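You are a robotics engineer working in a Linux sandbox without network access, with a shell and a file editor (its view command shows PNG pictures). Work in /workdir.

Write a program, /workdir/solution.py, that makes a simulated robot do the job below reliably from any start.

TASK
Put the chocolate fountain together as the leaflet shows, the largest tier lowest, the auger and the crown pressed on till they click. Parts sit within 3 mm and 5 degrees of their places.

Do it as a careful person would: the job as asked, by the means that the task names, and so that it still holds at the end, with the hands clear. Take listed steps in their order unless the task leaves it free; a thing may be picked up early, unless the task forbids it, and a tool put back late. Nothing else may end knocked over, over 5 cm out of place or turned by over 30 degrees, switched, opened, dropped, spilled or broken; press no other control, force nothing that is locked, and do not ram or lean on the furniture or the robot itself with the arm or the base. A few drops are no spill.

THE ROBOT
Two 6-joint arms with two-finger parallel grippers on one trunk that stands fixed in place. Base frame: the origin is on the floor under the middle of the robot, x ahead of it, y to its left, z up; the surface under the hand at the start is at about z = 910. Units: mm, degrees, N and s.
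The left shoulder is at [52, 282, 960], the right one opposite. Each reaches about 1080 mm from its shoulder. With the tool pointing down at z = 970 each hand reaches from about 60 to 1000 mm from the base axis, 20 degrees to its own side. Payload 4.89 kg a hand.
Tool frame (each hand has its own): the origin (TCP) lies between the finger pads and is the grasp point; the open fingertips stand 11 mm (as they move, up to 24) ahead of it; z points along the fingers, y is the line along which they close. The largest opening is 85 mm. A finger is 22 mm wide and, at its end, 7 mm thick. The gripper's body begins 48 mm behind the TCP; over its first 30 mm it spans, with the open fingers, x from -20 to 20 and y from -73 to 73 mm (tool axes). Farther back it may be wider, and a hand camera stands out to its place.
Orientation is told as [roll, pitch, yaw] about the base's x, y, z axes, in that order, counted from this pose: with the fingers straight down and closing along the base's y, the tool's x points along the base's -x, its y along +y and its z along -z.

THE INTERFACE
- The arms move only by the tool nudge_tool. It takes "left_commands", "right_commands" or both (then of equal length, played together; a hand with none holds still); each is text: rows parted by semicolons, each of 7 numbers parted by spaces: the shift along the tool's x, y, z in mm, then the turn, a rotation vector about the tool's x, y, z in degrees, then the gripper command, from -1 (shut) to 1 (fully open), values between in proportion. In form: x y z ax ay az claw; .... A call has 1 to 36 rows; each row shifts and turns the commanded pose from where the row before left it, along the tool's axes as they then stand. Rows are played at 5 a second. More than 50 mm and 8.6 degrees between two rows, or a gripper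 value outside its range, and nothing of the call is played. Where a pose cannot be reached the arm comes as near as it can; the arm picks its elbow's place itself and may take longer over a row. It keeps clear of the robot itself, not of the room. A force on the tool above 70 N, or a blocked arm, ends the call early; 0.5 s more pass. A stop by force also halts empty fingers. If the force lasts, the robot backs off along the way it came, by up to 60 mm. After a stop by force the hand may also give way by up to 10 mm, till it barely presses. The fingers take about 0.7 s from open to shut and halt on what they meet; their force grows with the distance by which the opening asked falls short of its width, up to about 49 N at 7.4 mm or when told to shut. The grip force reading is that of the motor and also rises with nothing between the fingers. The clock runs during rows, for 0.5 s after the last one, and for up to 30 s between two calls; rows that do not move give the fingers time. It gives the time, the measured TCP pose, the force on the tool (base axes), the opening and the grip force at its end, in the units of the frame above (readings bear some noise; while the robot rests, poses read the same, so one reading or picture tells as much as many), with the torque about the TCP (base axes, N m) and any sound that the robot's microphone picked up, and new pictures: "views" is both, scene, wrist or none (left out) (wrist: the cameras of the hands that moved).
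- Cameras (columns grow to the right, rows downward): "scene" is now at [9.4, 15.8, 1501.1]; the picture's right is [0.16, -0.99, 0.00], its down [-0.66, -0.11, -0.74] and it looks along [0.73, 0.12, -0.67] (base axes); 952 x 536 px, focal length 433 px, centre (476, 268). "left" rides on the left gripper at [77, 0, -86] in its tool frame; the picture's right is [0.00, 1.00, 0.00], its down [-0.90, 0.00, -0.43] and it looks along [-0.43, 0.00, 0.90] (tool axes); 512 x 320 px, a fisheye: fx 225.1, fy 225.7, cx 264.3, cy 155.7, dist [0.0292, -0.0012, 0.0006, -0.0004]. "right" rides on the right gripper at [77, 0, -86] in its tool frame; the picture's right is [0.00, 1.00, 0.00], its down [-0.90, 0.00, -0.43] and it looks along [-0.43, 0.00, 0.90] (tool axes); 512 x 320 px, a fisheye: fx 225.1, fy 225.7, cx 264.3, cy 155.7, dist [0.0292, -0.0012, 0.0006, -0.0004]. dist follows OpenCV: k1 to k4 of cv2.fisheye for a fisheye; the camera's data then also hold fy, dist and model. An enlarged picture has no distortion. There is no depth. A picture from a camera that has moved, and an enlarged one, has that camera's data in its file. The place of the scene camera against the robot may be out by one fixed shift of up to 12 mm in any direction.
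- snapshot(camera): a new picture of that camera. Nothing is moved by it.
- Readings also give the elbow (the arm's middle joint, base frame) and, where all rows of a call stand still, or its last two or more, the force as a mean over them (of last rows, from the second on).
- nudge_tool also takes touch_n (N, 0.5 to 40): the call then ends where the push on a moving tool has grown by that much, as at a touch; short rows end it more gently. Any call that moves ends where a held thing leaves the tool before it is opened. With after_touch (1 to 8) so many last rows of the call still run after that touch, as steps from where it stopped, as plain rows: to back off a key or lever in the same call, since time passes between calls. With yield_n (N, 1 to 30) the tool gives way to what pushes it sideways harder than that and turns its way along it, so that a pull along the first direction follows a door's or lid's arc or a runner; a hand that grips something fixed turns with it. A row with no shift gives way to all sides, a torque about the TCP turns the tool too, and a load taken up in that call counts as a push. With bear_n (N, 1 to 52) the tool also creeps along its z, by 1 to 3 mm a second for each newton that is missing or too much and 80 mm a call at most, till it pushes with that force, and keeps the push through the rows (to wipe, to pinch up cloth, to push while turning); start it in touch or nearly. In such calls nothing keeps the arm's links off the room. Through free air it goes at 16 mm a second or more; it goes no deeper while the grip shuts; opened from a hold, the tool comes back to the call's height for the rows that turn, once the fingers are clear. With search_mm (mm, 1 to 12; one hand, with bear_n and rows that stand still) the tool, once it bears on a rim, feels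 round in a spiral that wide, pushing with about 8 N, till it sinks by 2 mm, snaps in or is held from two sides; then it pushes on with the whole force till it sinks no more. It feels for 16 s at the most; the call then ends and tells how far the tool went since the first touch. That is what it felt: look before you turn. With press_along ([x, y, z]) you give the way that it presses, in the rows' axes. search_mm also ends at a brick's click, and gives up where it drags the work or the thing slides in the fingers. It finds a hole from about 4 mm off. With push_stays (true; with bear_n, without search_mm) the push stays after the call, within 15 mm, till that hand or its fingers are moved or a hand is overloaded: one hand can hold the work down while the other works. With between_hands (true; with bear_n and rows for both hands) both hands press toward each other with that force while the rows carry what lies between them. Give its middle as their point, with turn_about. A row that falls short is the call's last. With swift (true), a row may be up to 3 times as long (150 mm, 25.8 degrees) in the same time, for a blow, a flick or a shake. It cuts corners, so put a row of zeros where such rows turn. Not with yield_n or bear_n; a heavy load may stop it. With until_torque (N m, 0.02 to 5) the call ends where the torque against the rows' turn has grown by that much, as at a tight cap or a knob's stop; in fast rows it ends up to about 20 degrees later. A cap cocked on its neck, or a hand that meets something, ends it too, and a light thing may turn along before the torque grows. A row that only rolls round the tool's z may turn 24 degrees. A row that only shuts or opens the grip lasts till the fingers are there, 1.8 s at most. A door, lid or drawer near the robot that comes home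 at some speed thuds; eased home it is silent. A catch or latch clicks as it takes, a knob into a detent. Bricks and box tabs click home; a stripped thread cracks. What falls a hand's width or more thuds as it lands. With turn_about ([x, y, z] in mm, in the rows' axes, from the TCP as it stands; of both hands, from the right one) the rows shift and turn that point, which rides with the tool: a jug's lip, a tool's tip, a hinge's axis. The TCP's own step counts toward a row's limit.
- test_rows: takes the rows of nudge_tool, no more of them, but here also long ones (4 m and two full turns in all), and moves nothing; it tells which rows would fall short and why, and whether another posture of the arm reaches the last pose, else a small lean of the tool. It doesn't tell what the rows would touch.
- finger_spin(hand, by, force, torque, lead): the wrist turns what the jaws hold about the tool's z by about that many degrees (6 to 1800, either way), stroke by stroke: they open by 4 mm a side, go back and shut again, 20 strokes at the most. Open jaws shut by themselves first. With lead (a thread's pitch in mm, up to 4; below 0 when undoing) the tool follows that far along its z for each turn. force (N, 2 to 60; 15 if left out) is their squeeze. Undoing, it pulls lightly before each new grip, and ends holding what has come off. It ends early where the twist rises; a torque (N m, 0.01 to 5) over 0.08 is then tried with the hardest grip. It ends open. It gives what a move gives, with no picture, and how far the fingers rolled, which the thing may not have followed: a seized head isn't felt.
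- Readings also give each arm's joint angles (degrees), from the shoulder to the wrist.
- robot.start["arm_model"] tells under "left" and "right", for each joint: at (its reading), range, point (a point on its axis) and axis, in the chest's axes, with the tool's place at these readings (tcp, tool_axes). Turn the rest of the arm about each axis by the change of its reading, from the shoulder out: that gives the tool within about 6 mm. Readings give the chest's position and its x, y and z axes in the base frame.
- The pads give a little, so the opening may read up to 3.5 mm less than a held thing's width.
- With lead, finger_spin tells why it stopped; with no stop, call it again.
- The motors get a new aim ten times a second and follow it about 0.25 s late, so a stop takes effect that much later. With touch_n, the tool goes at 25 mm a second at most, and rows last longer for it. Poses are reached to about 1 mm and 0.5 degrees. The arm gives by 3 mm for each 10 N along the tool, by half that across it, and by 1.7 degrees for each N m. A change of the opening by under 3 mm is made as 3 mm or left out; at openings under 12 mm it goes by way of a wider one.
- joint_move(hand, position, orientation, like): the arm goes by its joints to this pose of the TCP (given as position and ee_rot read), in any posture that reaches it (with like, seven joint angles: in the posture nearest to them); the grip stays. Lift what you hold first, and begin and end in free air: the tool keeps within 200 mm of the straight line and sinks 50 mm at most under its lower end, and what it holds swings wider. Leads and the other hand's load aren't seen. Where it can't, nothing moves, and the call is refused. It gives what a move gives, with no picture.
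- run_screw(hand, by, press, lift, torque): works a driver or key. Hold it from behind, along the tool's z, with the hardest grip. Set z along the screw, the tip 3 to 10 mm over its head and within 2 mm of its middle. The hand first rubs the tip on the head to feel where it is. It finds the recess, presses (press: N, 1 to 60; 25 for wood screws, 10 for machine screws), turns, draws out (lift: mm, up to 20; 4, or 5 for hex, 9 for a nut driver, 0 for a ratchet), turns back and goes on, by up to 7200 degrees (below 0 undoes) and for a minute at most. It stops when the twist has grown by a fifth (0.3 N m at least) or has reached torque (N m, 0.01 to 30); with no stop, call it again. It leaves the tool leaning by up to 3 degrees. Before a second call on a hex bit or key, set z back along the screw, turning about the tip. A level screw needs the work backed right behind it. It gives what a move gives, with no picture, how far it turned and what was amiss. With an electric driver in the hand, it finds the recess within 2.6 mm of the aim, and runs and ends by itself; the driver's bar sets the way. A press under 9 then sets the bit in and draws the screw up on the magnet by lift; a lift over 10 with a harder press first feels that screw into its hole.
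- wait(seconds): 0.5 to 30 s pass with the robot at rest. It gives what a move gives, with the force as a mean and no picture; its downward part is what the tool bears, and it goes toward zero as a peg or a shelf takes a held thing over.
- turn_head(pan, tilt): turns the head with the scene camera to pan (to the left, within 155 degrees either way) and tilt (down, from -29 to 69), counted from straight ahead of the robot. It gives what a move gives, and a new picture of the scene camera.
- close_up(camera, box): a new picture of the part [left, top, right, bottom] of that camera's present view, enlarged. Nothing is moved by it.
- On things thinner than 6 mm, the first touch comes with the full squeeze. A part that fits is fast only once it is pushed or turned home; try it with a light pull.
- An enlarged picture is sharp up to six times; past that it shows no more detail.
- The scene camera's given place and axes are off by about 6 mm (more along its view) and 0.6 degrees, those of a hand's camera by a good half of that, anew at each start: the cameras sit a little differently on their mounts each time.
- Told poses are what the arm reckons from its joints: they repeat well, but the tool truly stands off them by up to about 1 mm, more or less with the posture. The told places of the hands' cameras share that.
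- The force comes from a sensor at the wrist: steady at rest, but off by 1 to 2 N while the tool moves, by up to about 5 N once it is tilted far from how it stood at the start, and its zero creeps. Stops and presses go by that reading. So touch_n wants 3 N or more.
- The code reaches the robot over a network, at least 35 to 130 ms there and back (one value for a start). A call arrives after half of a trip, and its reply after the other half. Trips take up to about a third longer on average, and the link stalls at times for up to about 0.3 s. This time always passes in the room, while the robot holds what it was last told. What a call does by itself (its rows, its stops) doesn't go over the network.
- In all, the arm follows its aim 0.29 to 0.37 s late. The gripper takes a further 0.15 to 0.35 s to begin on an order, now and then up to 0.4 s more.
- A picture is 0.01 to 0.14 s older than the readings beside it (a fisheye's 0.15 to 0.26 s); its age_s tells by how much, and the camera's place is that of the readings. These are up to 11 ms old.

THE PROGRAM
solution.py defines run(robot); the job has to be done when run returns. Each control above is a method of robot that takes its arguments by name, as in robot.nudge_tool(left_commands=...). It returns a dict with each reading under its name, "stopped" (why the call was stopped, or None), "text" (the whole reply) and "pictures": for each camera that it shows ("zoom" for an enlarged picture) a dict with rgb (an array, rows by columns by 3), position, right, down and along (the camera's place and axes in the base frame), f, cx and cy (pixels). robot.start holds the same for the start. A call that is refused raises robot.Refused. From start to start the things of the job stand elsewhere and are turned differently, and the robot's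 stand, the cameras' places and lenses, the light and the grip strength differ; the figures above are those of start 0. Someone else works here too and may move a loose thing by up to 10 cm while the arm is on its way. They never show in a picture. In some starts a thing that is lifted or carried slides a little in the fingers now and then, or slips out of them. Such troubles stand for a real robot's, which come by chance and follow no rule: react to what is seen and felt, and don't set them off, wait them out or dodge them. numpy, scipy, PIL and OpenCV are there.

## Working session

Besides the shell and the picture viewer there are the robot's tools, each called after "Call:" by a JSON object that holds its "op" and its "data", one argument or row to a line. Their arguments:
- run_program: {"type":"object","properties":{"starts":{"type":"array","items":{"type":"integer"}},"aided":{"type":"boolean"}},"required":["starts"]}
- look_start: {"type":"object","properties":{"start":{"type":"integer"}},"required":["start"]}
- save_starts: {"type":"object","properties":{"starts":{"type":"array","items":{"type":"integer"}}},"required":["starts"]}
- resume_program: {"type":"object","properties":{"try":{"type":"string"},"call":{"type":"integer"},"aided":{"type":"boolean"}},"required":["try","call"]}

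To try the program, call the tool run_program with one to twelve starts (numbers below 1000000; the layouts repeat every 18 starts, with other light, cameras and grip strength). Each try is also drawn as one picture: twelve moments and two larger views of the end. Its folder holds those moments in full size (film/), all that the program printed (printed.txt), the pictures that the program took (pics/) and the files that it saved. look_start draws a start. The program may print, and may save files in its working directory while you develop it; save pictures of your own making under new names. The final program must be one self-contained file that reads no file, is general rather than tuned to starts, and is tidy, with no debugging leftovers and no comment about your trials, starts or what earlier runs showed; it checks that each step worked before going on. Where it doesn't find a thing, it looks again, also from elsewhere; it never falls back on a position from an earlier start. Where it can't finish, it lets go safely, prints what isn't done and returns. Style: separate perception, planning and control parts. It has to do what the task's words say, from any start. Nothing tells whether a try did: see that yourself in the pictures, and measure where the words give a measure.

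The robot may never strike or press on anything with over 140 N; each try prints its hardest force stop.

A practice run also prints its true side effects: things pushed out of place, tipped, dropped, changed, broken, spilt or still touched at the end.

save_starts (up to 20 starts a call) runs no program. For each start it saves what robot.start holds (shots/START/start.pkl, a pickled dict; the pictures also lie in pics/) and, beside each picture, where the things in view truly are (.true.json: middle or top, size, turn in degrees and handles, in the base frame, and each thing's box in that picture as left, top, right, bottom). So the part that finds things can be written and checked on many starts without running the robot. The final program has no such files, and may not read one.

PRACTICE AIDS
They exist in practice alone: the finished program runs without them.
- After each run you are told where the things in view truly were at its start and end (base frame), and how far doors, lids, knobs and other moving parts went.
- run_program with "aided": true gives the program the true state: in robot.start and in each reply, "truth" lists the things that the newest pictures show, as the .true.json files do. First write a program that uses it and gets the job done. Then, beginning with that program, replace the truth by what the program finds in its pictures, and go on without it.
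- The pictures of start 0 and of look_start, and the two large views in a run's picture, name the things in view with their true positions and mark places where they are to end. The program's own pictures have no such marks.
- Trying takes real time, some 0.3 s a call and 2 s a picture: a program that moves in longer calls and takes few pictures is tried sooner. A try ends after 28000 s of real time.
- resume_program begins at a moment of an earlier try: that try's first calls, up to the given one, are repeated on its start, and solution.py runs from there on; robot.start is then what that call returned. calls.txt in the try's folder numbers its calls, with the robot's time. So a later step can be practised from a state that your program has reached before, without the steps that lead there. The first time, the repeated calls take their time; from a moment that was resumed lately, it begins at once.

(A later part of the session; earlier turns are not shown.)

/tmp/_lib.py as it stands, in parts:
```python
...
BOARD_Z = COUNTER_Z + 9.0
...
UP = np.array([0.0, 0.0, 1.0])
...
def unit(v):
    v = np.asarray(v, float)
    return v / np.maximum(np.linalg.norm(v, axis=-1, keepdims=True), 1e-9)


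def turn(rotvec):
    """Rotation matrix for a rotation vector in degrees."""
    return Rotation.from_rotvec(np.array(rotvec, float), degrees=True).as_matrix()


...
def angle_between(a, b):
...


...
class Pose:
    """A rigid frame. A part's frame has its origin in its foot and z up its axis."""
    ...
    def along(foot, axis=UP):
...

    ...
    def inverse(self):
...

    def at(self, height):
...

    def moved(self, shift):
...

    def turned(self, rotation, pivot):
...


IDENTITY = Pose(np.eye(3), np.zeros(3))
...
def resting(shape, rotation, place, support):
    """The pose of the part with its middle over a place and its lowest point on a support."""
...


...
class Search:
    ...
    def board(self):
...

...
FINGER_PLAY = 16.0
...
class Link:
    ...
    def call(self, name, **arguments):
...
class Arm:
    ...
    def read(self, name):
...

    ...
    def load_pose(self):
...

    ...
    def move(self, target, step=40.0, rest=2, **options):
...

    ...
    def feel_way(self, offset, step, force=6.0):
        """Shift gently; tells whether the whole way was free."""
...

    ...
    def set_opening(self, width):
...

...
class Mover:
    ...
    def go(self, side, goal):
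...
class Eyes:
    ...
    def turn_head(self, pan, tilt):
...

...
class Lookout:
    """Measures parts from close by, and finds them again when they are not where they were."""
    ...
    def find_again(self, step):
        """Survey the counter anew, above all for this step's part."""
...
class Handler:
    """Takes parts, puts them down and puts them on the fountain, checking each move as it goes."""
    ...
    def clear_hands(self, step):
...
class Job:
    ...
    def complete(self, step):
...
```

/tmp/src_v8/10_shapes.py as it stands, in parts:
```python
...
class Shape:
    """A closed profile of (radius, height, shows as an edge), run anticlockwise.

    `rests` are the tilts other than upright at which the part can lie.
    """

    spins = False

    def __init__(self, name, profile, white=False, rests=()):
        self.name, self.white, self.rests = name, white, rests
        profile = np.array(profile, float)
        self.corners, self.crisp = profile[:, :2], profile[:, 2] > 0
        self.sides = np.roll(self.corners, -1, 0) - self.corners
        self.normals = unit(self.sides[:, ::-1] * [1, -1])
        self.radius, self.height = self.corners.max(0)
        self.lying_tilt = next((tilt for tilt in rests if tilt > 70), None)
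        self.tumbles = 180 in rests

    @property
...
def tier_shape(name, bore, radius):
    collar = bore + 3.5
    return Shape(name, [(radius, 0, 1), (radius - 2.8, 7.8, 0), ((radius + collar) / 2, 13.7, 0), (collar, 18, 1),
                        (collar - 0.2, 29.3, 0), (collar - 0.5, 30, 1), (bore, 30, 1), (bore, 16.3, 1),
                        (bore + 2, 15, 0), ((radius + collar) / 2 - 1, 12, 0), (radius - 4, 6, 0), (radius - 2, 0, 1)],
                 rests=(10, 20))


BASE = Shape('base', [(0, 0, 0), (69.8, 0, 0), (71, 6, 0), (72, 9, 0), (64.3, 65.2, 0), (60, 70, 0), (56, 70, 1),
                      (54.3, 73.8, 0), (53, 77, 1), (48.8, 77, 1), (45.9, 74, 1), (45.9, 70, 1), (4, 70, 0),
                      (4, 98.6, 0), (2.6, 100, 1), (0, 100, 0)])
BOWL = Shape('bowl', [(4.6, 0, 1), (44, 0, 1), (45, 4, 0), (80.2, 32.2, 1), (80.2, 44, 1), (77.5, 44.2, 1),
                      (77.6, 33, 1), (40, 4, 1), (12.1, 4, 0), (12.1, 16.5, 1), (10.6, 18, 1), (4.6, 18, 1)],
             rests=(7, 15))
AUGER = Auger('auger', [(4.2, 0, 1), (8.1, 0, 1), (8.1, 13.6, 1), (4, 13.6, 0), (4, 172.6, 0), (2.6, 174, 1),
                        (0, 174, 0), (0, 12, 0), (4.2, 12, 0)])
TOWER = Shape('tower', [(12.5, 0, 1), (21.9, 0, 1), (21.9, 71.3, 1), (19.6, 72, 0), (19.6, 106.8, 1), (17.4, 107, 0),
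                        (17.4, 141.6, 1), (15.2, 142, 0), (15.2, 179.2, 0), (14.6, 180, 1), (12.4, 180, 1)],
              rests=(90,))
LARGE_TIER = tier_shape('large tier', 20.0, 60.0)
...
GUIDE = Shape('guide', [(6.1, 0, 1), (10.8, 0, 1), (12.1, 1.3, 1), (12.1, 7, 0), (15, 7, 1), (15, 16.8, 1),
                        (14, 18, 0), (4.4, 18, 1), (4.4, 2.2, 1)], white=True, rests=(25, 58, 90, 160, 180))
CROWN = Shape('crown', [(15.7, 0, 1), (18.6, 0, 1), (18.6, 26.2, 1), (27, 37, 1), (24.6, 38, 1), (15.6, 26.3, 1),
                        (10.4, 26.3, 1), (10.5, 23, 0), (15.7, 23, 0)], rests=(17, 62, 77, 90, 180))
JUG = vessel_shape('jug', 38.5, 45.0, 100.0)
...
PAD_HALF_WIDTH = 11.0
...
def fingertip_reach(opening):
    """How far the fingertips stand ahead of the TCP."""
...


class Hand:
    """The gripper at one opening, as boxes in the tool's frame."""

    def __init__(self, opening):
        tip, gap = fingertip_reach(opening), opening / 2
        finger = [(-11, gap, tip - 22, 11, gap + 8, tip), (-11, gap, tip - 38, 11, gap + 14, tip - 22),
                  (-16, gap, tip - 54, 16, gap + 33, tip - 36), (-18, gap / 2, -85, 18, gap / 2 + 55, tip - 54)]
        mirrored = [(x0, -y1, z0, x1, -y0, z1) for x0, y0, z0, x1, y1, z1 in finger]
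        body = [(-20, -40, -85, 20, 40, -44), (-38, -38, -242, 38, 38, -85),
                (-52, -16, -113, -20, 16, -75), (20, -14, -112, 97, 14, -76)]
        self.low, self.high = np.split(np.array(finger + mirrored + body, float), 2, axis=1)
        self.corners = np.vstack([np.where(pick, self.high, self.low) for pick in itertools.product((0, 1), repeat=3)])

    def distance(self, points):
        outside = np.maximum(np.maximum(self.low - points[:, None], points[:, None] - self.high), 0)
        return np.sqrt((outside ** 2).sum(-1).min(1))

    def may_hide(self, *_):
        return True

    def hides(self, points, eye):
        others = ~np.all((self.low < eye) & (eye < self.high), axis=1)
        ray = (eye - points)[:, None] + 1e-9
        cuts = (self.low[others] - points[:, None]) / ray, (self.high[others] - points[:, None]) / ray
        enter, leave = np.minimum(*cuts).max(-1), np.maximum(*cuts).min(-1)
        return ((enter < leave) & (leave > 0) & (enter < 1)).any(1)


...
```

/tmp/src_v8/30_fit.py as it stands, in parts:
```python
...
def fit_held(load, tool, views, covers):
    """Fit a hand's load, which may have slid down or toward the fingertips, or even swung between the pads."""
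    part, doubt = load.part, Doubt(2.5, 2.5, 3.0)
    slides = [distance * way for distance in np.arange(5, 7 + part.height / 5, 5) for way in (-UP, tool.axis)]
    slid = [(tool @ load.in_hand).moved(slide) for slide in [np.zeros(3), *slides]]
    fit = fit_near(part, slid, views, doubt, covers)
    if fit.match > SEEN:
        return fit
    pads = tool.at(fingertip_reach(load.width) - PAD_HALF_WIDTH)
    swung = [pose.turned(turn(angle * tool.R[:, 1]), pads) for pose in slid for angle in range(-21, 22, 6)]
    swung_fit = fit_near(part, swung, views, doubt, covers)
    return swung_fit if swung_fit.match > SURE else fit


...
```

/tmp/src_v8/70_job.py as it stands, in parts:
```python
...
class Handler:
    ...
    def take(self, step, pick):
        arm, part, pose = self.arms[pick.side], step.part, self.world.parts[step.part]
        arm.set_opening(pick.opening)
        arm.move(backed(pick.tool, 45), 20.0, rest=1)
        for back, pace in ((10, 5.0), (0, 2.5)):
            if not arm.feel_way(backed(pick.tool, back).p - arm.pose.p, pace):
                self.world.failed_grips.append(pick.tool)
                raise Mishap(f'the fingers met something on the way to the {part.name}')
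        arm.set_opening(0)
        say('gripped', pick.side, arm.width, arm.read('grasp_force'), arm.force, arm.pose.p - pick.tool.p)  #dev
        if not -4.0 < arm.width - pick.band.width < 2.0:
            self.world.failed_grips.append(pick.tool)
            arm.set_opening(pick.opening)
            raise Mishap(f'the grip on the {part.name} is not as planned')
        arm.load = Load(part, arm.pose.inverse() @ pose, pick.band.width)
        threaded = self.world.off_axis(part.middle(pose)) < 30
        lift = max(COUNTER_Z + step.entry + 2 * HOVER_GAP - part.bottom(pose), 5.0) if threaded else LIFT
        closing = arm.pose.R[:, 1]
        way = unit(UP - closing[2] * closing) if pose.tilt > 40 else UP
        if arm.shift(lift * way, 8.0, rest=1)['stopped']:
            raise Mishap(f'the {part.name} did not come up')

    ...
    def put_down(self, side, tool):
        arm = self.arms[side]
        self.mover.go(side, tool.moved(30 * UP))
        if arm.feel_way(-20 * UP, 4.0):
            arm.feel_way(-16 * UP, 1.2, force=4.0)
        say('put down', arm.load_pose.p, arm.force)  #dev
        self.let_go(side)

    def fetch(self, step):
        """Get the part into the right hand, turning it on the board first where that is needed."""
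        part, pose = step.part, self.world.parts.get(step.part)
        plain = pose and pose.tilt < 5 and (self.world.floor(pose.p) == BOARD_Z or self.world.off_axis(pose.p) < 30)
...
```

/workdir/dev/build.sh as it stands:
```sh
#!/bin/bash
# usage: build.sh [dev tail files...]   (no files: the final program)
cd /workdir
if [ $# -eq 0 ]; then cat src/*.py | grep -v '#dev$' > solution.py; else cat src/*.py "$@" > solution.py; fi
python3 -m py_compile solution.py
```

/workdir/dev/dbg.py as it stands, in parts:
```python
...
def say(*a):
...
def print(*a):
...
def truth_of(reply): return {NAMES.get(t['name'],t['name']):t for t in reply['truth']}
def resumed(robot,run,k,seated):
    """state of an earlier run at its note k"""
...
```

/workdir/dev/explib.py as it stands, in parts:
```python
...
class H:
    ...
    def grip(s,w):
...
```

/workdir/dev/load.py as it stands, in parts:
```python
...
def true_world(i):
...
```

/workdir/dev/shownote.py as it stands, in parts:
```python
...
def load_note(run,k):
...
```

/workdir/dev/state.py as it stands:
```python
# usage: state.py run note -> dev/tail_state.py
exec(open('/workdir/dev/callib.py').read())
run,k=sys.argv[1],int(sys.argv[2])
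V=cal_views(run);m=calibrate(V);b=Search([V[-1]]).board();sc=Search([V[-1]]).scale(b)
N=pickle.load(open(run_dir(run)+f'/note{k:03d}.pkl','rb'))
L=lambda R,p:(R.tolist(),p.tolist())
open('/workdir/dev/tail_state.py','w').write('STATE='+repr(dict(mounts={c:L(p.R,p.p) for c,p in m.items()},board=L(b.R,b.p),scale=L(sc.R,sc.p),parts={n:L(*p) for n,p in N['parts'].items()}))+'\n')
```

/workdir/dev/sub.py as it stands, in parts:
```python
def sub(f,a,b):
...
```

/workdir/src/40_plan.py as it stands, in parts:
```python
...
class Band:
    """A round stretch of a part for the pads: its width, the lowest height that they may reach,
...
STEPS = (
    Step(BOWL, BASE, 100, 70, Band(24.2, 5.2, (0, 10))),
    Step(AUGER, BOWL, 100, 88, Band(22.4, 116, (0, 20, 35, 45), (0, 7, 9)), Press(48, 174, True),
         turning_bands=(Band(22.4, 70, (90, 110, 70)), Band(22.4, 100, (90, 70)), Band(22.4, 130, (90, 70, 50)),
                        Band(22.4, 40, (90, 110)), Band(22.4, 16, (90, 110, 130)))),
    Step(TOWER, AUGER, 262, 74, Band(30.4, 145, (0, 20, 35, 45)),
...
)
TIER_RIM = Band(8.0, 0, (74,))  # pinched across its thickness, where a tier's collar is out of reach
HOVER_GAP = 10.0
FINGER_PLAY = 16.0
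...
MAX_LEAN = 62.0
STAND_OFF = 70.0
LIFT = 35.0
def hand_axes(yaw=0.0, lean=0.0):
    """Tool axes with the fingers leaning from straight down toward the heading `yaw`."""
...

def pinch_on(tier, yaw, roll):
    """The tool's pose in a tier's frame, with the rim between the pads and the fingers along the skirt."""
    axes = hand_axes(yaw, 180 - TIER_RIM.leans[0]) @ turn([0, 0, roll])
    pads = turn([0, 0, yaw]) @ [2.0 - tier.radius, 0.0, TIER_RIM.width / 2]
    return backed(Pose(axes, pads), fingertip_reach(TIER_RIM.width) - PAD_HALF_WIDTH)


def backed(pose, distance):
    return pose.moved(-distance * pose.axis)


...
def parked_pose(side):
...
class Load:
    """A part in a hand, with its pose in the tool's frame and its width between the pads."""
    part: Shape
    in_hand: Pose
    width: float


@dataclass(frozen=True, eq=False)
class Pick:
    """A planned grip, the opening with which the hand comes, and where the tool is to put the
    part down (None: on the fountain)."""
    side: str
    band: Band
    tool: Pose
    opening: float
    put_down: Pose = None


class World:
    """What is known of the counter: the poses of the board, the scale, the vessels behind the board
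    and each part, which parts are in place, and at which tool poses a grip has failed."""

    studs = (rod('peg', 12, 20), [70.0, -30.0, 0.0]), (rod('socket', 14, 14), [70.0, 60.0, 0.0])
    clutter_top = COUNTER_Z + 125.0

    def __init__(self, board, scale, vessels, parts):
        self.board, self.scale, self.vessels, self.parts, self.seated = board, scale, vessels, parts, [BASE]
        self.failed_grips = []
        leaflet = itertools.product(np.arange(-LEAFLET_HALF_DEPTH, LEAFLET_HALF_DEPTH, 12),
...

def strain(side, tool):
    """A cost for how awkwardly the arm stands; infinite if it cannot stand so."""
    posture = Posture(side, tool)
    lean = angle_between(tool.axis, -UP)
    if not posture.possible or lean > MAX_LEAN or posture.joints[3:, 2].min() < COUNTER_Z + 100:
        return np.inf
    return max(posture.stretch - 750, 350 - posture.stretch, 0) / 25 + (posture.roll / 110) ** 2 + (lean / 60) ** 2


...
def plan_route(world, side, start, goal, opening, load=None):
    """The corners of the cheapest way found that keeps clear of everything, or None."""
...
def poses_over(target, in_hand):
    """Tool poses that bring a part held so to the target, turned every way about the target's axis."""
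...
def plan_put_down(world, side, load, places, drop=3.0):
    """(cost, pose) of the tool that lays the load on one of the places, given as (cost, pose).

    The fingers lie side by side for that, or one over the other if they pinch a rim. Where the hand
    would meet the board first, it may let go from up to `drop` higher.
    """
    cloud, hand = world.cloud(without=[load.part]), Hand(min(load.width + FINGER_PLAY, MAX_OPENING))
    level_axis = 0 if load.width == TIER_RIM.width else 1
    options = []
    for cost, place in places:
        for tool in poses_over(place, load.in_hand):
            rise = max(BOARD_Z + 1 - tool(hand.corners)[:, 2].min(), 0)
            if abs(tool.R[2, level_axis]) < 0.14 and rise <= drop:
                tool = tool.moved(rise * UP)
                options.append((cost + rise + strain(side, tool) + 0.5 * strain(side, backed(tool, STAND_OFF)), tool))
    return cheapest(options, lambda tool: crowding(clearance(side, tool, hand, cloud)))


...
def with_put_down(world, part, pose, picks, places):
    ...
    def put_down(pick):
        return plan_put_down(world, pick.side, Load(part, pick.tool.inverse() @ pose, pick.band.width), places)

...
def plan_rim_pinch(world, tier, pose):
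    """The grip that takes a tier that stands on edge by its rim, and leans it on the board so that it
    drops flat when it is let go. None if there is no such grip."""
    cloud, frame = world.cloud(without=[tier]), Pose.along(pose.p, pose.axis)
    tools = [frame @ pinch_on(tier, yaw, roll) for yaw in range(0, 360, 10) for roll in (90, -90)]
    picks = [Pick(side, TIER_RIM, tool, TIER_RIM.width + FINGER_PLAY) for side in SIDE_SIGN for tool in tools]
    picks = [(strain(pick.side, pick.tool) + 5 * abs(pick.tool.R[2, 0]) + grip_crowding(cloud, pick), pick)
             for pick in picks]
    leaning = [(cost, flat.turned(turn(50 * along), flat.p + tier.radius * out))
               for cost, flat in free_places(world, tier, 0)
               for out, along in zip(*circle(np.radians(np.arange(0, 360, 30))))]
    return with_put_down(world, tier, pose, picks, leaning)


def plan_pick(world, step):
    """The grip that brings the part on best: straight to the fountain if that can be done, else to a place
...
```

```bash
cd /workdir; rm -rf /tmp/src_v8b; cp -r src /tmp/src_v8b; python3 - <<'E'
exec(open('/workdir/dev/sub.py').read())
sub('10_shapes.py','''    `rests` are the tilts other than upright at which the part can lie.
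    """
''','''    `rests` are the tilts other than upright at which the part can lie. One that `tumbles` is so small
    that these are hard to tell apart from afar.
    """
''')
sub('10_shapes.py','''    def __init__(self, name, profile, white=False, rests=()):
        self.name, self.white, self.rests = name, white, rests
''','''    def __init__(self, name, profile, white=False, rests=(), tumbles=False):
        self.name, self.white, self.rests, self.tumbles = name, white, rests, tumbles
''')
sub('10_shapes.py','''        self.lying_tilt = next((tilt for tilt in rests if tilt > 70), None)
        self.tumbles = 180 in rests
''','''        self.lying_tilt = next((tilt for tilt in rests if 70 < tilt <= 90), None)
''')
sub('10_shapes.py','rests=(10, 20))','rests=(10, 20, 180))')
sub('10_shapes.py','''(4.4, 2.2, 1)], white=True, rests=(25, 58, 90, 160, 180))''','''(4.4, 2.2, 1)],
              white=True, rests=(25, 58, 90, 160, 180), tumbles=True)''')
sub('10_shapes.py','''rests=(17, 62, 77, 90, 180))''','''rests=(17, 62, 77, 90, 180), tumbles=True)''')

sub('40_plan.py','''TIER_RIM = Band(8.0, 0, (74,))  # pinched across its thickness, where a tier's collar is out of reach
''','''TIER_RIM = Band(7.5, 0, (74, 44))  # pinched across its thickness, where a tier's collar is out of reach
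''')
sub('40_plan.py','''def pinch_on(tier, yaw, roll):
    """The tool's pose in a tier's frame, with the rim between the pads and the fingers along the skirt."""
    axes = hand_axes(yaw, 180 - TIER_RIM.leans[0]) @ turn([0, 0, roll])
''','''def pinch_on(tier, yaw, lean, roll):
    """The tool's pose in a tier's frame, with the rim between the pads and the fingers toward the collar."""
    axes = hand_axes(yaw, 180 - lean) @ turn([0, 0, roll])
''')
sub('40_plan.py','''    put_down: Pose = None

''','''    put_down: Pose = None

    def load(self, part, pose):
        """What the hand holds once it has lifted the part. A pinched tier swings till its skirt meets a finger."""
        if self.band is TIER_RIM:
            swung = angle_between(pose.axis, self.tool.axis) - min(TIER_RIM.leans)
            pose = pose.turned(turn(swung * unit(np.cross(pose.axis, self.tool.axis))), pads_of(self.tool, self.band))
        return Load(part, self.tool.inverse() @ pose, self.band.width)

''')
sub('40_plan.py','''def backed(pose, distance):''','''def pads_of(tool, width):
    """The middle of the pads' ends."""
    return tool.at(fingertip_reach(width) - PAD_HALF_WIDTH)


def backed(pose, distance):''')
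sub('40_plan.py','pads_of(self.tool, self.band))','pads)')
sub('40_plan.py','''            pose = pose.turned(turn(swung''','''            pads = pads_of(self.tool, TIER_RIM.width)
            pose = pose.turned(turn(swung''')
sub('30_fit.py','''    pads = tool.at(fingertip_reach(load.width) - PAD_HALF_WIDTH)
''','''    pads = pads_of(tool, load.width)
''')
sub('40_plan.py','''def strain(side, tool):''','''def strain(side, tool, max_lean=MAX_LEAN):''')
sub('40_plan.py','''lean > MAX_LEAN or''','''lean > max_lean or''')
sub('40_plan.py','''    The fingers lie side by side for that, or one over the other if they pinch a rim. Where the hand
    would meet the board first, it may let go from up to `drop` higher.
''','''    The fingers lie side by side for that, or nearly level and one over the other if they pinch a rim.
    Where the hand would meet the board first, it may let go from up to `drop` higher.
''')
sub('40_plan.py','''    level_axis = 0 if load.width == TIER_RIM.width else 1
''','''    level_axis, max_lean = (0, 80.0) if load.width == TIER_RIM.width else (1, MAX_LEAN)
''')
sub('40_plan.py','''                options.append((cost + rise + strain(side, tool) + 0.5 * strain(side, backed(tool, STAND_OFF)), tool))
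''','''                strains = strain(side, tool, max_lean) + 0.5 * strain(side, backed(tool, STAND_OFF), max_lean)
                options.append((cost + rise + strains, tool))
''')
sub('40_plan.py','''Load(part, pick.tool.inverse() @ pose, pick.band.width), places)''','''pick.load(part, pose), places)''')
sub('40_plan.py','''    """The grip that takes a tier that stands on edge by its rim, and leans it on the board so that it
    drops flat when it is let go. None if there is no such grip."""
    cloud, frame = world.cloud(without=[tier]), Pose.along(pose.p, pose.axis)
    tools = [frame @ pinch_on(tier, yaw, roll) for yaw in range(0, 360, 10) for roll in (90, -90)]
''','''    """The grip that takes a tier that is on edge or upside down by its rim, and leans it on the board so
    that it drops upright when it is let go. None if there is no such grip."""
    cloud, frame = world.cloud(without=[tier]), Pose.along(pose.p, pose.axis)
    lean = min(TIER_RIM.leans) if pose.tilt > 150 else max(TIER_RIM.leans)
    tools = [frame @ pinch_on(tier, yaw, lean, roll) for yaw in range(0, 360, 10) for roll in (90, -90)]
''')
sub('40_plan.py','flat.turned(turn(50 * along)','flat.turned(turn(60 * along)')
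sub('70_job.py','''        arm.load = Load(part, arm.pose.inverse() @ pose, pick.band.width)
''','''        arm.load = replace(pick, tool=arm.pose).load(part, pose)
''')
E
grep -n "PAD_HALF_WIDTH" src/*.py; dev/build.sh dev/dbg.py; cat dev/k7.py; sed -n 1,40p dev/shownote.py
```

```text
src/10_shapes.py:262:PAD_HALF_WIDTH = 11.0
src/40_plan.py:80:    height = band.low + PAD_HALF_WIDTH * (abs(np.cos(angle)) + abs(np.sin(angle)))
src/40_plan.py:82:    return Pose(axes, pads - (fingertip_reach(band.width) - PAD_HALF_WIDTH) * axes[:, 2])
src/40_plan.py:89:    return backed(Pose(axes, pads), fingertip_reach(TIER_RIM.width) - PAD_HALF_WIDTH)
src/40_plan.py:94:    return tool.at(fingertip_reach(width) - PAD_HALF_WIDTH)
import sys
exec(open('/workdir/dev/load.py').read())
if sys.argv[1]=='old':
    exec(compile(''.join(open(f).read() for f in sorted(glob.glob('/tmp/src_v6/*.py'))),'old','exec'),globals())
for run in sys.argv[2:]:
    run=os.path.basename(run);i=int(run.split('start')[1]);T=truth_of(i)
    ks=sorted(int(os.path.basename(f)[:3]) for f in glob.glob(f'runs/{run}/pics/*_zoom.png'))
    P=lambda k: pic(f'/workdir/runs/{run}/pics/{k:03d}_zoom.png')
    tiles=[];ref=P(ks[10])['position']
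    for k in ks[10:]:
        d=P(k)
        if np.linalg.norm(np.array(d['position'])-ref)>1 or (tiles and abs(d['f']/tiles[0]['f']-1)>.02): break
        tiles.append(d)
    views=[View('left',P(k)) for k in ks[:5]]+[View('right',P(k)) for k in ks[5:10]]
    pan=View('scene',join_tiles(tiles));M=calibrate(views+[pan]);S=Search([pan],views);board=S.board()
    base=S.standing(BASE,board,0.0);parts={BASE:base.pose.moved((COUNTER_Z-base.pose.p[2])*UP)};bad=[]
    ves=S.vessels(board)
    for part in SEARCH_ORDER:
        for pose in S.loose(part,board,parts)[:1]: parts[part]=pose
    for part in (BASE,*SEARCH_ORDER):
        e=np.linalg.norm(part.middle(parts[part])-T[part.name]['centre']) if part in parts else 999
        if e>9: bad.append((part.name,round(e),part in parts and part.middle(parts[part]).round()))
    print(run,i%18,round(base.match,2),len(ves),bad,flush=True)
exec(open('/workdir/dev/load.py').read())
def load_note(run,k):
    N=pickle.load(open(glob.glob(f'/workdir/runs/{run}*/note{k:03d}.pkl')[0],'rb'))
    N['views']=[undump(v) for v in N['views']];N['fit']=Pose(*N['fit']);N['guess']=Pose(*N['guess']);N['part']=SHAPES[N['part']]
    N['parts']={SHAPES[n]:Pose(*p) for n,p in N['parts'].items()};N['hands']=[(Hand(w),Pose(R,p)) for w,R,p in N['hands']]
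    return N
if __name__=='__main__':
    ims=[];plain='-p' in sys.argv;full='-f' in sys.argv
    for k in [int(a) for a in sys.argv[2:] if a[0]!='-']:
        N=load_note(sys.argv[1],k)
        for v in N['views']:
            if plain:
                h=v.rgb.shape[0];x=(v.rgb.shape[1]-h)//2;ims.append(cv2.resize(v.rgb[:,x:x+h],(420,420),interpolation=cv2.INTER_AREA))
            elif full:
                im=overlay(v,[(N['part'],N['fit'])],crop=False);h=v.rgb.shape[0];x=(v.rgb.shape[1]-h)//2;ims.append(cv2.resize(im[:,x:x+h],(420,420),interpolation=cv2.INTER_AREA))
            else: ims.append(overlay(v,[(N['part'],N['fit'])],S=2,size=420))
    grid(ims,3)
```

```bash
cd /workdir; python3 - <<'E'
exec(open('/workdir/dev/sub.py').read())
blk='''def pads_of(tool, width):
    """The middle of the pads' ends."""
    return tool.at(fingertip_reach(width) - PAD_HALF_WIDTH)


'''
sub('40_plan.py',blk,'')
sub('10_shapes.py','class Hand:\n',blk+'class Hand:\n')
E
cat > dev/k8.py <<'E'
import sys;__name__='x'
exec(open('/workdir/dev/shownote.py').read())
N=load_note('043_start9',43);w=true_world(9);w.parts=N['parts'];w.parts[LARGE_TIER]=N['fit'];w.seated=[BASE,BOWL,AUGER,TOWER]
base=w.parts[BASE].p
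poses=[N['fit'].turned(turn([0,0,a]),base) for a in range(0,360,60)]
poses+=[resting(LARGE_TIER,turn([180,0,0]),w.board([x,y,0]),BOARD_Z) for x,y in ((0,-200),(-40,-100),(40,-20))]
for pose in poses:
    w.parts[LARGE_TIER]=pose
    t=time.time();pk=plan_pick(w,STEPS[3])
    print(pose.p.round(),round(time.time()-t,1),pk and (pk.side,pk.band.width,pk.tool.p,pk.tool.axis,'put',pk.put_down.p,pk.put_down.axis,round((pk.put_down@pk.load(LARGE_TIER,pose).in_hand).tilt)))
    if pk:
        load=pk.load(LARGE_TIER,pose);cl=pk.tool.R[:,1];up=pk.tool.moved(LIFT*unit(UP-cl[2]*cl))
        r0=plan_route(w,pk.side,parked_pose(pk.side),backed(pk.tool,STAND_OFF),85)
        r=plan_route(w,pk.side,up,pk.put_down.moved(30*UP),8,load);print('   routes',r0 and len(r0),r and [x.p.round() for x in r])
E
dev/build.sh dev/dbg.py; cat dev/load.py | head -12; timeout 560 python3 dev/k8.py
```

```text
import glob,json,os,sys,time,pickle
import numpy as np
from PIL import Image
np.set_printoptions(precision=2,suppress=True,linewidth=200)
SRC=''.join(open(f).read() for f in sorted(glob.glob('/workdir/src/*.py')))
open('/tmp/_lib.py','w').write(SRC)
say=lambda *a:None;note=say
exec(compile(SRC,'/tmp/_lib.py','exec'),globals())
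def pic(fn):
    d=json.load(open(fn[:-4]+'.json')); d['rgb']=np.array(Image.open(fn).convert('RGB')); return d
def undump(d,mounts=None):
    v=View(d['camera'],dict(rgb=d['rgb'],right=d['R'][:,0],down=d['R'][:,1],along=d['R'][:,2],position=d['p'],f=d['f'][0],cx=d['c'][0]+.5,cy=d['c'][1]+.5))
[ 504. -323. 1036.] 5.9 ('left', 7.5, array([ 482.37, -281.14, 1087.98]), array([ 0.05, -0.55, -0.83]), 'put', array([ 500.05,   31.33, 1026.1 ]), array([-0.44, -0.86, -0.24]), 60)
   routes 1 None
[ 525. -358. 1036.] 4.2 ('left', 7.5, array([ 477.32, -355.62, 1087.98]), array([ 0.5 , -0.24, -0.83]), 'put', array([ 500.05,   31.33, 1026.1 ]), array([-0.44, -0.86, -0.24]), 60)
   routes 1 [array([ 472., -361., 1152.]), array([ 417., -361., 1152.]), array([ 461., -110., 1152.]), array([ 461., -110., 1089.]), array([ 555.,   31., 1056.]), array([ 500.,   31., 1056.])]
[ 565. -357. 1036.] 3.9 ('right', 7.5, array([ 612.54, -362.6 , 1087.71]), array([-0.54, -0.15, -0.83]), 'put', array([ 500.07,  -67.56, 1025.92]), array([ 0.42, -0.88, -0.24]), 60)
   routes 2 None
[ 585. -322. 1036.] 5.5 ('right', 7.5, array([ 612.95, -283.62, 1087.71]), array([-0.14, -0.54, -0.83]), 'put', array([ 500.07,  -67.56, 1025.92]), array([ 0.42, -0.88, -0.24]), 60)
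   routes 2 None
[ 564. -288. 1036.] 5.0 ('left', 7.5, array([ 544.76, -243.77, 1087.71]), array([ 0.4 , -0.39, -0.83]), 'put', array([ 504.9 ,    9.46, 1025.53]), array([ 0.39,  0.89, -0.23]), 60)
   routes 1 None
[ 524. -288. 1036.] 5.5 ('left', 7.5, array([ 476.16, -282.91, 1087.71]), array([ 0.54,  0.15, -0.83]), 'put', array([ 509.25,  -24.6 , 1025.92]), array([-0.55, -0.8 , -0.24]), 60)
   routes 1 None
[ 538. -114.  949.] 11.8 ('left', 7.5, array([ 483.38, -153.67,  954.7 ]), array([ 0.56,  0.41, -0.72]), 'put', array([ 509.49,  -24.76, 1025.9 ]), array([-0.55, -0.8 , -0.24]), 60)
   routes 1 [array([ 493.,  -75., 1086.]), array([ 509.,  -25., 1056.])]
[499. -13. 949.] 14.5 ('left', 7.5, array([445.13, -52.99, 954.7 ]), array([ 0.56,  0.41, -0.72]), 'put', array([ 509.49,  -24.76, 1025.9 ]), array([-0.55, -0.8 , -0.24]), 60)
   routes 1 [array([ 480.,  -40., 1086.]), array([ 509.,  -25., 1056.])]
[581.  65. 949.] 8.9 ('left', 7.5, array([534.23,  16.81, 954.7 ]), array([ 0.48,  0.5 , -0.72]), 'put', array([ 544.52,  -22.37, 1026.23]), array([-0.5 , -0.83, -0.24]), 60)
   routes 1 [array([ 506.,  -67., 1086.]), array([ 545.,  -22., 1056.])]
```

```bash
cd /workdir; python3 - <<'E'
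exec(open('/workdir/dev/sub.py').read())
s=open('/workdir/src/40_plan.py').read()
a=s.index("\n    def load(self, part, pose):");b=s.index("\n\nclass World:")
s=s[:a]+s[b:]
open('/workdir/src/40_plan.py','w').write(s)
sub('40_plan.py','''    in_hand: Pose
    width: float
''','''    in_hand: Pose
    width: float

    @property
    def pinched(self):
        return self.width == TIER_RIM.width

    @property
    def settled(self):
        """The part's pose in the tool's frame once a pinched tier has swung till its skirt meets a finger."""
        if not self.pinched:
            return self.in_hand
        swung = (self.in_hand.tilt - min(TIER_RIM.leans)) * unit(np.cross(self.in_hand.axis, UP))
        return self.in_hand.turned(turn(swung), pads_of(IDENTITY, self.width))
''')
sub('40_plan.py','if load.width == TIER_RIM.width else (1, MAX_LEAN)','if load.pinched else (1, MAX_LEAN)')
sub('40_plan.py','poses_over(place, load.in_hand)','poses_over(place, load.settled)')
sub('40_plan.py','''pick.load(part, pose), places)''','''Load(part, pick.tool.inverse() @ pose, pick.band.width), places)''')
sub('70_job.py','''        arm.load = replace(pick, tool=arm.pose).load(part, pose)
''','''        arm.load = Load(part, arm.pose.inverse() @ pose, pick.band.width)
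''')
sub('70_job.py','''        self.mover.go(side, tool.moved(30 * UP))
        if arm.feel_way(-20 * UP, 4.0):
''','''        height = 80 if arm.load.pinched else 30
        self.mover.go(side, tool.moved(height * UP))
        if arm.feel_way((10 - height) * UP, 4.0):
''')
s=open('/workdir/dev/k8.py').read()
s=s.replace("pk.load(LARGE_TIER,pose)","Load(LARGE_TIER,pk.tool.inverse()@pose,pk.band.width)").replace(").in_hand).tilt",").settled).tilt").replace("30*UP","80*UP")
open('/workdir/dev/k8.py','w').write(s)
E
sed -n '/^class Pick/,/^class World/p' src/40_plan.py; timeout 560 python3 dev/k8.py
```

```text
class Pick:
    """A planned grip, the opening with which the hand comes, and where the tool is to put the
    part down (None: on the fountain)."""
    side: str
    band: Band
    tool: Pose
    opening: float
    put_down: Pose = None


class World:
[ 504. -323. 1036.] 5.8 ('left', 7.5, array([ 482.37, -281.14, 1087.98]), array([ 0.05, -0.55, -0.83]), 'put', array([ 500.05,   31.33, 1026.1 ]), array([-0.44, -0.86, -0.24]), 60)
   routes 1 [array([ 450., -224., 1192.]), array([ 500.,   31., 1106.]), array([ 500.,   31., 1106.])]
[ 525. -358. 1036.] 4.3 ('left', 7.5, array([ 477.32, -355.62, 1087.98]), array([ 0.5 , -0.24, -0.83]), 'put', array([ 500.05,   31.33, 1026.1 ]), array([-0.44, -0.86, -0.24]), 60)
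   routes 1 [array([ 447., -306., 1192.]), array([ 431., -165., 1152.]), array([ 461., -110., 1106.]), array([ 555.,   31., 1106.]), array([ 500.,   31., 1106.])]
[ 565. -357. 1036.] 4.0 ('right', 7.5, array([ 612.54, -362.6 , 1087.71]), array([-0.54, -0.15, -0.83]), 'put', array([ 500.07,  -67.56, 1025.92]), array([ 0.42, -0.88, -0.24]), 60)
   routes 2 [array([ 592., -314., 1242.]), array([ 592., -314., 1302.]), array([ 613., -218., 1302.]), array([ 498.,  -73., 1122.]), array([ 500.,  -68., 1106.])]
[ 585. -322. 1036.] 5.1 ('right', 7.5, array([ 612.95, -283.62, 1087.71]), array([-0.14, -0.54, -0.83]), 'put', array([ 500.07,  -67.56, 1025.92]), array([ 0.42, -0.88, -0.24]), 60)
   routes 2 [array([ 597., -143., 1192.]), array([ 517.,  -88., 1122.]), array([ 500.,  -68., 1106.])]
[ 564. -288. 1036.] 5.3 ('left', 7.5, array([ 544.76, -243.77, 1087.71]), array([ 0.4 , -0.39, -0.83]), 'put', array([ 504.9 ,    9.46, 1025.53]), array([ 0.39,  0.89, -0.23]), 60)
   routes 1 [array([ 512., -120., 1192.]), array([ 501.,  -59., 1106.]), array([ 505.,    9., 1106.])]
[ 524. -288. 1036.] 5.3 ('left', 7.5, array([ 476.16, -282.91, 1087.71]), array([ 0.54,  0.15, -0.83]), 'put', array([ 509.25,  -24.6 , 1025.92]), array([-0.55, -0.8 , -0.24]), 60)
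   routes 1 [array([ 484.,  -80., 1192.]), array([ 484.,  -80., 1122.]), array([ 509.,  -25., 1106.])]
[ 538. -114.  949.] 12.1 ('left', 7.5, array([ 483.38, -153.67,  954.7 ]), array([ 0.56,  0.41, -0.72]), 'put', array([ 509.49,  -24.76, 1025.9 ]), array([-0.55, -0.8 , -0.24]), 60)
   routes 1 [array([ 500.,  -53., 1106.]), array([ 509.,  -25., 1106.])]
[499. -13. 949.] 15.6 ('left', 7.5, array([445.13, -52.99, 954.7 ]), array([ 0.56,  0.41, -0.72]), 'put', array([ 509.49,  -24.76, 1025.9 ]), array([-0.55, -0.8 , -0.24]), 60)
   routes 1 [array([ 481.,  -67., 1064.]), array([ 509.,  -25., 1106.])]
[581.  65. 949.] 9.8 ('left', 7.5, array([534.23,  16.81, 954.7 ]), array([ 0.48,  0.5 , -0.72]), 'put', array([ 544.52,  -22.37, 1026.23]), array([-0.5 , -0.83, -0.24]), 60)
   routes 1 [array([ 476.,  -12., 1064.]), array([ 545.,  -22., 1106.])]
```

```bash
cd /workdir; python3 dev/state.py 045_start16 20; cat > dev/tail_x.py <<'E'
_fa=Lookout.find_again
def _told(self,step):
    r=self.eyes.link.call('snapshot',camera='scene');t=truth_of(r).get(step.part.name) if 'truth' in r else None
    if t: print('TRUE',step.part.name,np.array(t['centre']),t.get('tilt'))
    _fa(self,step)
Lookout.find_again=_told
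_lg=Handler.let_go
def _letgo(self,side):
    r=self.mover.arms[side].link.call('snapshot',camera='scene');t=truth_of(r).get('large tier')
    print('before letting go',self.arms[side].width,self.arms[side].pose.p,t and (t['centre'],t.get('tilt')));_lg(self,side)
Handler.let_go=_letgo
ATTEMPTS=3
def run(robot):
    job=resumed(robot,None,None,3);job.lookout.eyes.turn_head(0,42)
    job.handler.clear_hands(STEPS[3]);job.lookout.find_again(STEPS[3])
    job.complete(STEPS[3]);job.handler.clear_hands(STEPS[3]);print('ok')
E
dev/build.sh dev/dbg.py dev/tail_state.py dev/tail_x.py
```

```text
(no output)
```

Call:
{"op": "resume_program", "data": {
  "try": "045_start16",
  "call": 128,
  "aided": true
}}

```text
start 16: the program ran to its end; ended at 519 s after 93 calls; force stops 0; side effects: none; picture: runs/048_start16/film.png
truly, at the start (base frame, mm): fountain motor base middle [536.0, -387.0, 960.0], turned 92.0 degrees; fountain bowl middle [540.0, -144.0, 941.0], turned -88.0 degrees; fountain tower middle [596.0, -26.0, 1009.0], turned 5.0 degrees; large tier middle [452.0, 29.0, 934.0], turned 177.0 degrees; medium tier middle [478.0, 167.0, 934.0], turned -88.0 degrees; small tier middle [465.0, 322.0, 934.0], turned 179.0 degrees; auger guide middle [601.0, 159.0, 928.0], turned 122.0 degrees; auger middle [599.0, 114.0, 1006.0], turned -88.0 degrees; fountain crown middle [608.0, 326.0, 938.0], turned -10.0 degrees; fountain parts board middle [531.0, 51.0, 922.0], turned -88.0 degrees
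truly, at the end (base frame, mm): fountain motor base middle [536.0, -387.0, 960.0], turned 92.0 degrees; fountain bowl middle [532.0, -387.0, 1002.0], turned -103.0 degrees; fountain tower middle [532.0, -388.0, 1074.0], turned -23.0 degrees; large tier middle [531.0, -388.0, 1055.0], turned -81.0 degrees; medium tier middle [478.0, 167.0, 934.0], turned -88.0 degrees; small tier middle [465.0, 322.0, 934.0], turned 179.0 degrees; auger guide middle [601.0, 159.0, 928.0], turned 122.0 degrees; auger middle [532.0, -387.0, 1085.0], turned -111.0 degrees; fountain crown middle [608.0, 326.0, 938.0], turned -10.0 degrees; leaflet middle [525.0, -726.0, 1043.0], turned -92.0 degrees
truly, parts that move: baking top drawer slides from 0 (shut) to 355 (open) mm: 0 at the start, 0 to 0 on the way, 0 at the end; kitchen scale tare button slides from 0 (shut) to 2 (open) mm: -0 at the start, -0 to -0 on the way, -0 at the end; press arm turns from -62 (shut) to 0 (open) degrees: -61.8 at the start, -61.8 to -61.8 on the way, -61.8 at the end; mixing left drawer slides from 0 (shut) to 355 (open) mm: 0 at the start, 0 to 0 on the way, 0 at the end
TRUE large tier [ 521. -328. 1032.] 115
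before letting go 5.1 [ 499.9  -18.8 1026.6] ([456.0, 5.0, 978.0], 64)
TRUE large tier [527. -35. 934.] 0
before letting go 46.4 [ 538.7 -388.3 1081.7] ([531.0, -388.0, 1055.0], 0)
ok
```

Call:
{"op": "resume_program", "data": {
  "try": "045_start16",
  "call": 177,
  "aided": true
}}

```text
start 16: the program ran to its end; ended at 724 s after 143 calls; force stops 0; side effects: none; picture: runs/049_start16/film.png
truly, at the start (base frame, mm): fountain motor base middle [536.0, -387.0, 960.0], turned 92.0 degrees; fountain bowl middle [540.0, -144.0, 941.0], turned -88.0 degrees; fountain tower middle [596.0, -26.0, 1009.0], turned 5.0 degrees; large tier middle [452.0, 29.0, 934.0], turned 177.0 degrees; medium tier middle [478.0, 167.0, 934.0], turned -88.0 degrees; small tier middle [465.0, 322.0, 934.0], turned 179.0 degrees; auger guide middle [601.0, 159.0, 928.0], turned 122.0 degrees; auger middle [599.0, 114.0, 1006.0], turned -88.0 degrees; fountain crown middle [608.0, 326.0, 938.0], turned -10.0 degrees; fountain parts board middle [531.0, 51.0, 922.0], turned -88.0 degrees
truly, at the end (base frame, mm): fountain motor base middle [536.0, -387.0, 960.0], turned 92.0 degrees; fountain bowl middle [532.0, -387.0, 1002.0], turned -103.0 degrees; fountain tower middle [532.0, -388.0, 1074.0], turned -23.0 degrees; large tier middle [532.0, -388.0, 1055.0], turned -16.0 degrees; medium tier middle [478.0, 168.0, 934.0], turned -88.0 degrees; small tier middle [465.0, 322.0, 934.0], turned 179.0 degrees; auger guide middle [601.0, 159.0, 928.0], turned 122.0 degrees; auger middle [532.0, -387.0, 1085.0], turned -111.0 degrees; fountain crown middle [608.0, 326.0, 938.0], turned -10.0 degrees; leaflet middle [525.0, -726.0, 1043.0], turned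 -92.0 degrees
truly, parts that move: kitchen scale tare button slides from 0 (shut) to 2 (open) mm: -0 at the start, -0 to -0 on the way, -0 at the end; baking top drawer slides from 0 (shut) to 355 (open) mm: 0 at the start, 0 to 0 on the way, 0 at the end; mixing left drawer slides from 0 (shut) to 355 (open) mm: 0 at the start, 0 to 0 on the way, 0 at the end
TRUE large tier [486.  74. 934.] 180
before letting go 4.8 [ 502.1  -10.2 1031.3] ([474.0, -49.0, 979.0], 68)
TRUE large tier [458. -42. 934.] 180
before letting go 6.8 [ 547.1  -60.1 1032.7] ([517.0, -97.0, 980.0], 68)
TRUE large tier [602.   8. 935.] 1
large tier, attempt 1: the large tier slipped from the fingers
before letting go 22.0 [599.3  14.8 990.7] ([601.0, 8.0, 934.0], 0)
TRUE large tier [601.   8. 934.] 0
before letting go 46.7 [ 539.2 -387.7 1081.7] ([532.0, -388.0, 1055.0], 0)
ok
```

```bash
cd /workdir; python3 - <<'E'
exec(open('/workdir/dev/sub.py').read())
sub('70_job.py','''        say('put down', arm.load_pose.p, arm.force)  #dev
''','''        say('put down', arm.load_pose.p, arm.force)  #dev
        if arm.load.pinched:  # the tier leans on the lower finger, and slides off once that points down
            arm.set_opening(arm.load.width + FINGER_PLAY)
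            steeper = turn(36 * unit(np.cross(arm.pose.axis, -UP)))
            arm.move(arm.pose.turned(steeper, pads_of(arm.pose, arm.width)), 12.0)
''')
E
dev/build.sh dev/dbg.py dev/tail_state.py dev/tail_x.py
```

```text
(no output)
```

Call:
{"op": "resume_program", "data": {
  "try": "045_start16",
  "call": 177,
  "aided": true
}}

```text
start 16: the program ran to its end; ended at 596 s after 84 calls; force stops 0; side effects: none; picture: runs/050_start16/film.png
truly, at the start (base frame, mm): fountain motor base middle [536.0, -387.0, 960.0], turned 92.0 degrees; fountain bowl middle [540.0, -144.0, 941.0], turned -88.0 degrees; fountain tower middle [596.0, -26.0, 1009.0], turned 5.0 degrees; large tier middle [452.0, 29.0, 934.0], turned 177.0 degrees; medium tier middle [478.0, 167.0, 934.0], turned -88.0 degrees; small tier middle [465.0, 322.0, 934.0], turned 179.0 degrees; auger guide middle [601.0, 159.0, 928.0], turned 122.0 degrees; auger middle [599.0, 114.0, 1006.0], turned -88.0 degrees; fountain crown middle [608.0, 326.0, 938.0], turned -10.0 degrees; fountain parts board middle [531.0, 51.0, 922.0], turned -88.0 degrees
truly, at the end (base frame, mm): fountain motor base middle [536.0, -387.0, 960.0], turned 92.0 degrees; fountain bowl middle [532.0, -387.0, 1002.0], turned -103.0 degrees; fountain tower middle [532.0, -388.0, 1074.0], turned -23.0 degrees; large tier middle [531.0, -388.0, 1055.0], turned -89.0 degrees; medium tier middle [478.0, 168.0, 934.0], turned -88.0 degrees; small tier middle [465.0, 322.0, 934.0], turned 179.0 degrees; auger guide middle [601.0, 159.0, 928.0], turned 122.0 degrees; auger middle [532.0, -387.0, 1085.0], turned -111.0 degrees; fountain crown middle [609.0, 326.0, 938.0], turned -10.0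 degrees; leaflet middle [525.0, -726.0, 1043.0], turned -92.0 degrees
truly, parts that move: kitchen scale tare button slides from 0 (shut) to 2 (open) mm: -0 at the start, -0 to -0 on the way, -0 at the end; baking top drawer slides from 0 (shut) to 355 (open) mm: 0 at the start, 0 to 0 on the way, 0 at the end; mixing left drawer slides from 0 (shut) to 355 (open) mm: 0 at the start, 0 to 0 on the way, 0 at the end
TRUE large tier [486.  74. 934.] 180
before letting go 23.6 [ 496.9  -59.9 1028.5] ([515.0, -97.0, 977.0], 55)
TRUE large tier [493. -64. 934.] 0
before letting go 47.1 [ 538.7 -388.4 1080.7] ([531.0, -388.0, 1055.0], 0)
ok
```

Call:
{"op": "resume_program", "data": {
  "try": "045_start16",
  "call": 128,
  "aided": true
}}

```text
start 16: the program ran to its end; ended at 532 s after 101 calls; force stops 0; side effects: none; picture: runs/051_start16/film.png
truly, at the start (base frame, mm): fountain motor base middle [536.0, -387.0, 960.0], turned 92.0 degrees; fountain bowl middle [540.0, -144.0, 941.0], turned -88.0 degrees; fountain tower middle [596.0, -26.0, 1009.0], turned 5.0 degrees; large tier middle [452.0, 29.0, 934.0], turned 177.0 degrees; medium tier middle [478.0, 167.0, 934.0], turned -88.0 degrees; small tier middle [465.0, 322.0, 934.0], turned 179.0 degrees; auger guide middle [601.0, 159.0, 928.0], turned 122.0 degrees; auger middle [599.0, 114.0, 1006.0], turned -88.0 degrees; fountain crown middle [608.0, 326.0, 938.0], turned -10.0 degrees; fountain parts board middle [531.0, 51.0, 922.0], turned -88.0 degrees
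truly, at the end (base frame, mm): fountain motor base middle [536.0, -387.0, 960.0], turned 92.0 degrees; fountain bowl middle [532.0, -387.0, 1002.0], turned -103.0 degrees; fountain tower middle [532.0, -388.0, 1074.0], turned -23.0 degrees; large tier middle [532.0, -387.0, 1055.0], turned -92.0 degrees; medium tier middle [478.0, 167.0, 934.0], turned -88.0 degrees; small tier middle [465.0, 322.0, 934.0], turned 179.0 degrees; auger guide middle [601.0, 159.0, 928.0], turned 122.0 degrees; auger middle [532.0, -387.0, 1085.0], turned -111.0 degrees; fountain crown middle [609.0, 326.0, 938.0], turned -10.0 degrees; leaflet middle [525.0, -726.0, 1043.0], turned -92.0 degrees
truly, parts that move: kitchen scale tare button slides from 0 (shut) to 2 (open) mm: -0 at the start, -0 to -0 on the way, -0 at the end; baking top drawer slides from 0 (shut) to 355 (open) mm: 0 at the start, 0 to 0 on the way, 0 at the end; mixing left drawer slides from 0 (shut) to 355 (open) mm: 0 at the start, 0 to 0 on the way, 0 at the end
TRUE large tier [ 521. -328. 1032.] 115
before letting go 23.9 [ 497.4  -16.6 1032.1] ([461.0, 1.0, 976.0], 59)
TRUE large tier [493. -16. 934.] 0
before letting go 47.1 [ 542.2 -388.  1081.2] ([532.0, -388.0, 1055.0], 0)
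ok
```

```bash
cd /workdir; rm -rf /tmp/src_v9; cp -r src /tmp/src_v9; nproc; ls -d runs/04[0-2]_* | tr '\n' ' '; python3 - <<'E'
import glob
seen={}
for r in sorted(glob.glob('/workdir/runs/0[34]*_start[34]0??'),reverse=True):
    seen.setdefault(int(r.split('start')[1])%18,r)
print(len(seen));open('/tmp/reg.txt','w').write('\n'.join(seen.values()))
E
cat /tmp/reg.txt | OMP_NUM_THREADS=1 OPENBLAS_NUM_THREADS=1 timeout 570 xargs -P $(nproc) -n 3 python3 dev/k7.py new
```

```text
2
runs/040_start3018 runs/040_start3019 runs/040_start3020 runs/040_start3021 runs/040_start3022 runs/040_start3023 runs/040_start3025 runs/040_start3027 runs/040_start3029 runs/040_start3031 runs/040_start3032 runs/040_start3035 runs/041_start3021 runs/041_start3026 runs/042_start4014 runs/042_start4015 runs/042_start4016 runs/042_start4017 runs/042_start4018 runs/042_start4019 runs/042_start4020 runs/042_start4021 runs/042_start4022 runs/042_start4023 runs/042_start4024 runs/042_start4025 18
042_start4025 11 0.44 4 []
042_start4022 8 0.54 4 []
042_start4024 10 0.49 4 []
042_start4021 7 0.43 4 []
042_start4020 6 0.44 4 []
042_start4023 9 0.5 4 []
042_start4019 5 0.42 4 []
042_start4016 2 0.5 4 []
042_start4018 4 0.45 4 []
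042_start4015 1 0.48 4 []
042_start4014 0 0.42 4 []
042_start4017 3 0.52 4 []
041_start3021 15 0.46 4 []
040_start3020 14 0.41 4 []
040_start3023 17 0.47 4 []
```

```bash
cd /workdir; grep -E "start(3018|3019|3022|3026|3025)" /tmp/reg.txt | OMP_NUM_THREADS=1 OPENBLAS_NUM_THREADS=1 timeout 570 xargs -P 2 -n 2 python3 dev/k7.py new; dev/build.sh; awk 'length>120' solution.py; grep -n -E "say\(|note\(|#dev|_JOB" solution.py; python3 -m pyflakes solution.py 2>&1 | head; wc -l solution.py
```

```text
040_start3018 12 0.48 4 []
040_start3022 16 0.46 4 []
040_start3019 13 0.43 4 []
python3.13: No module named pyflakes
2324 solution.py
```

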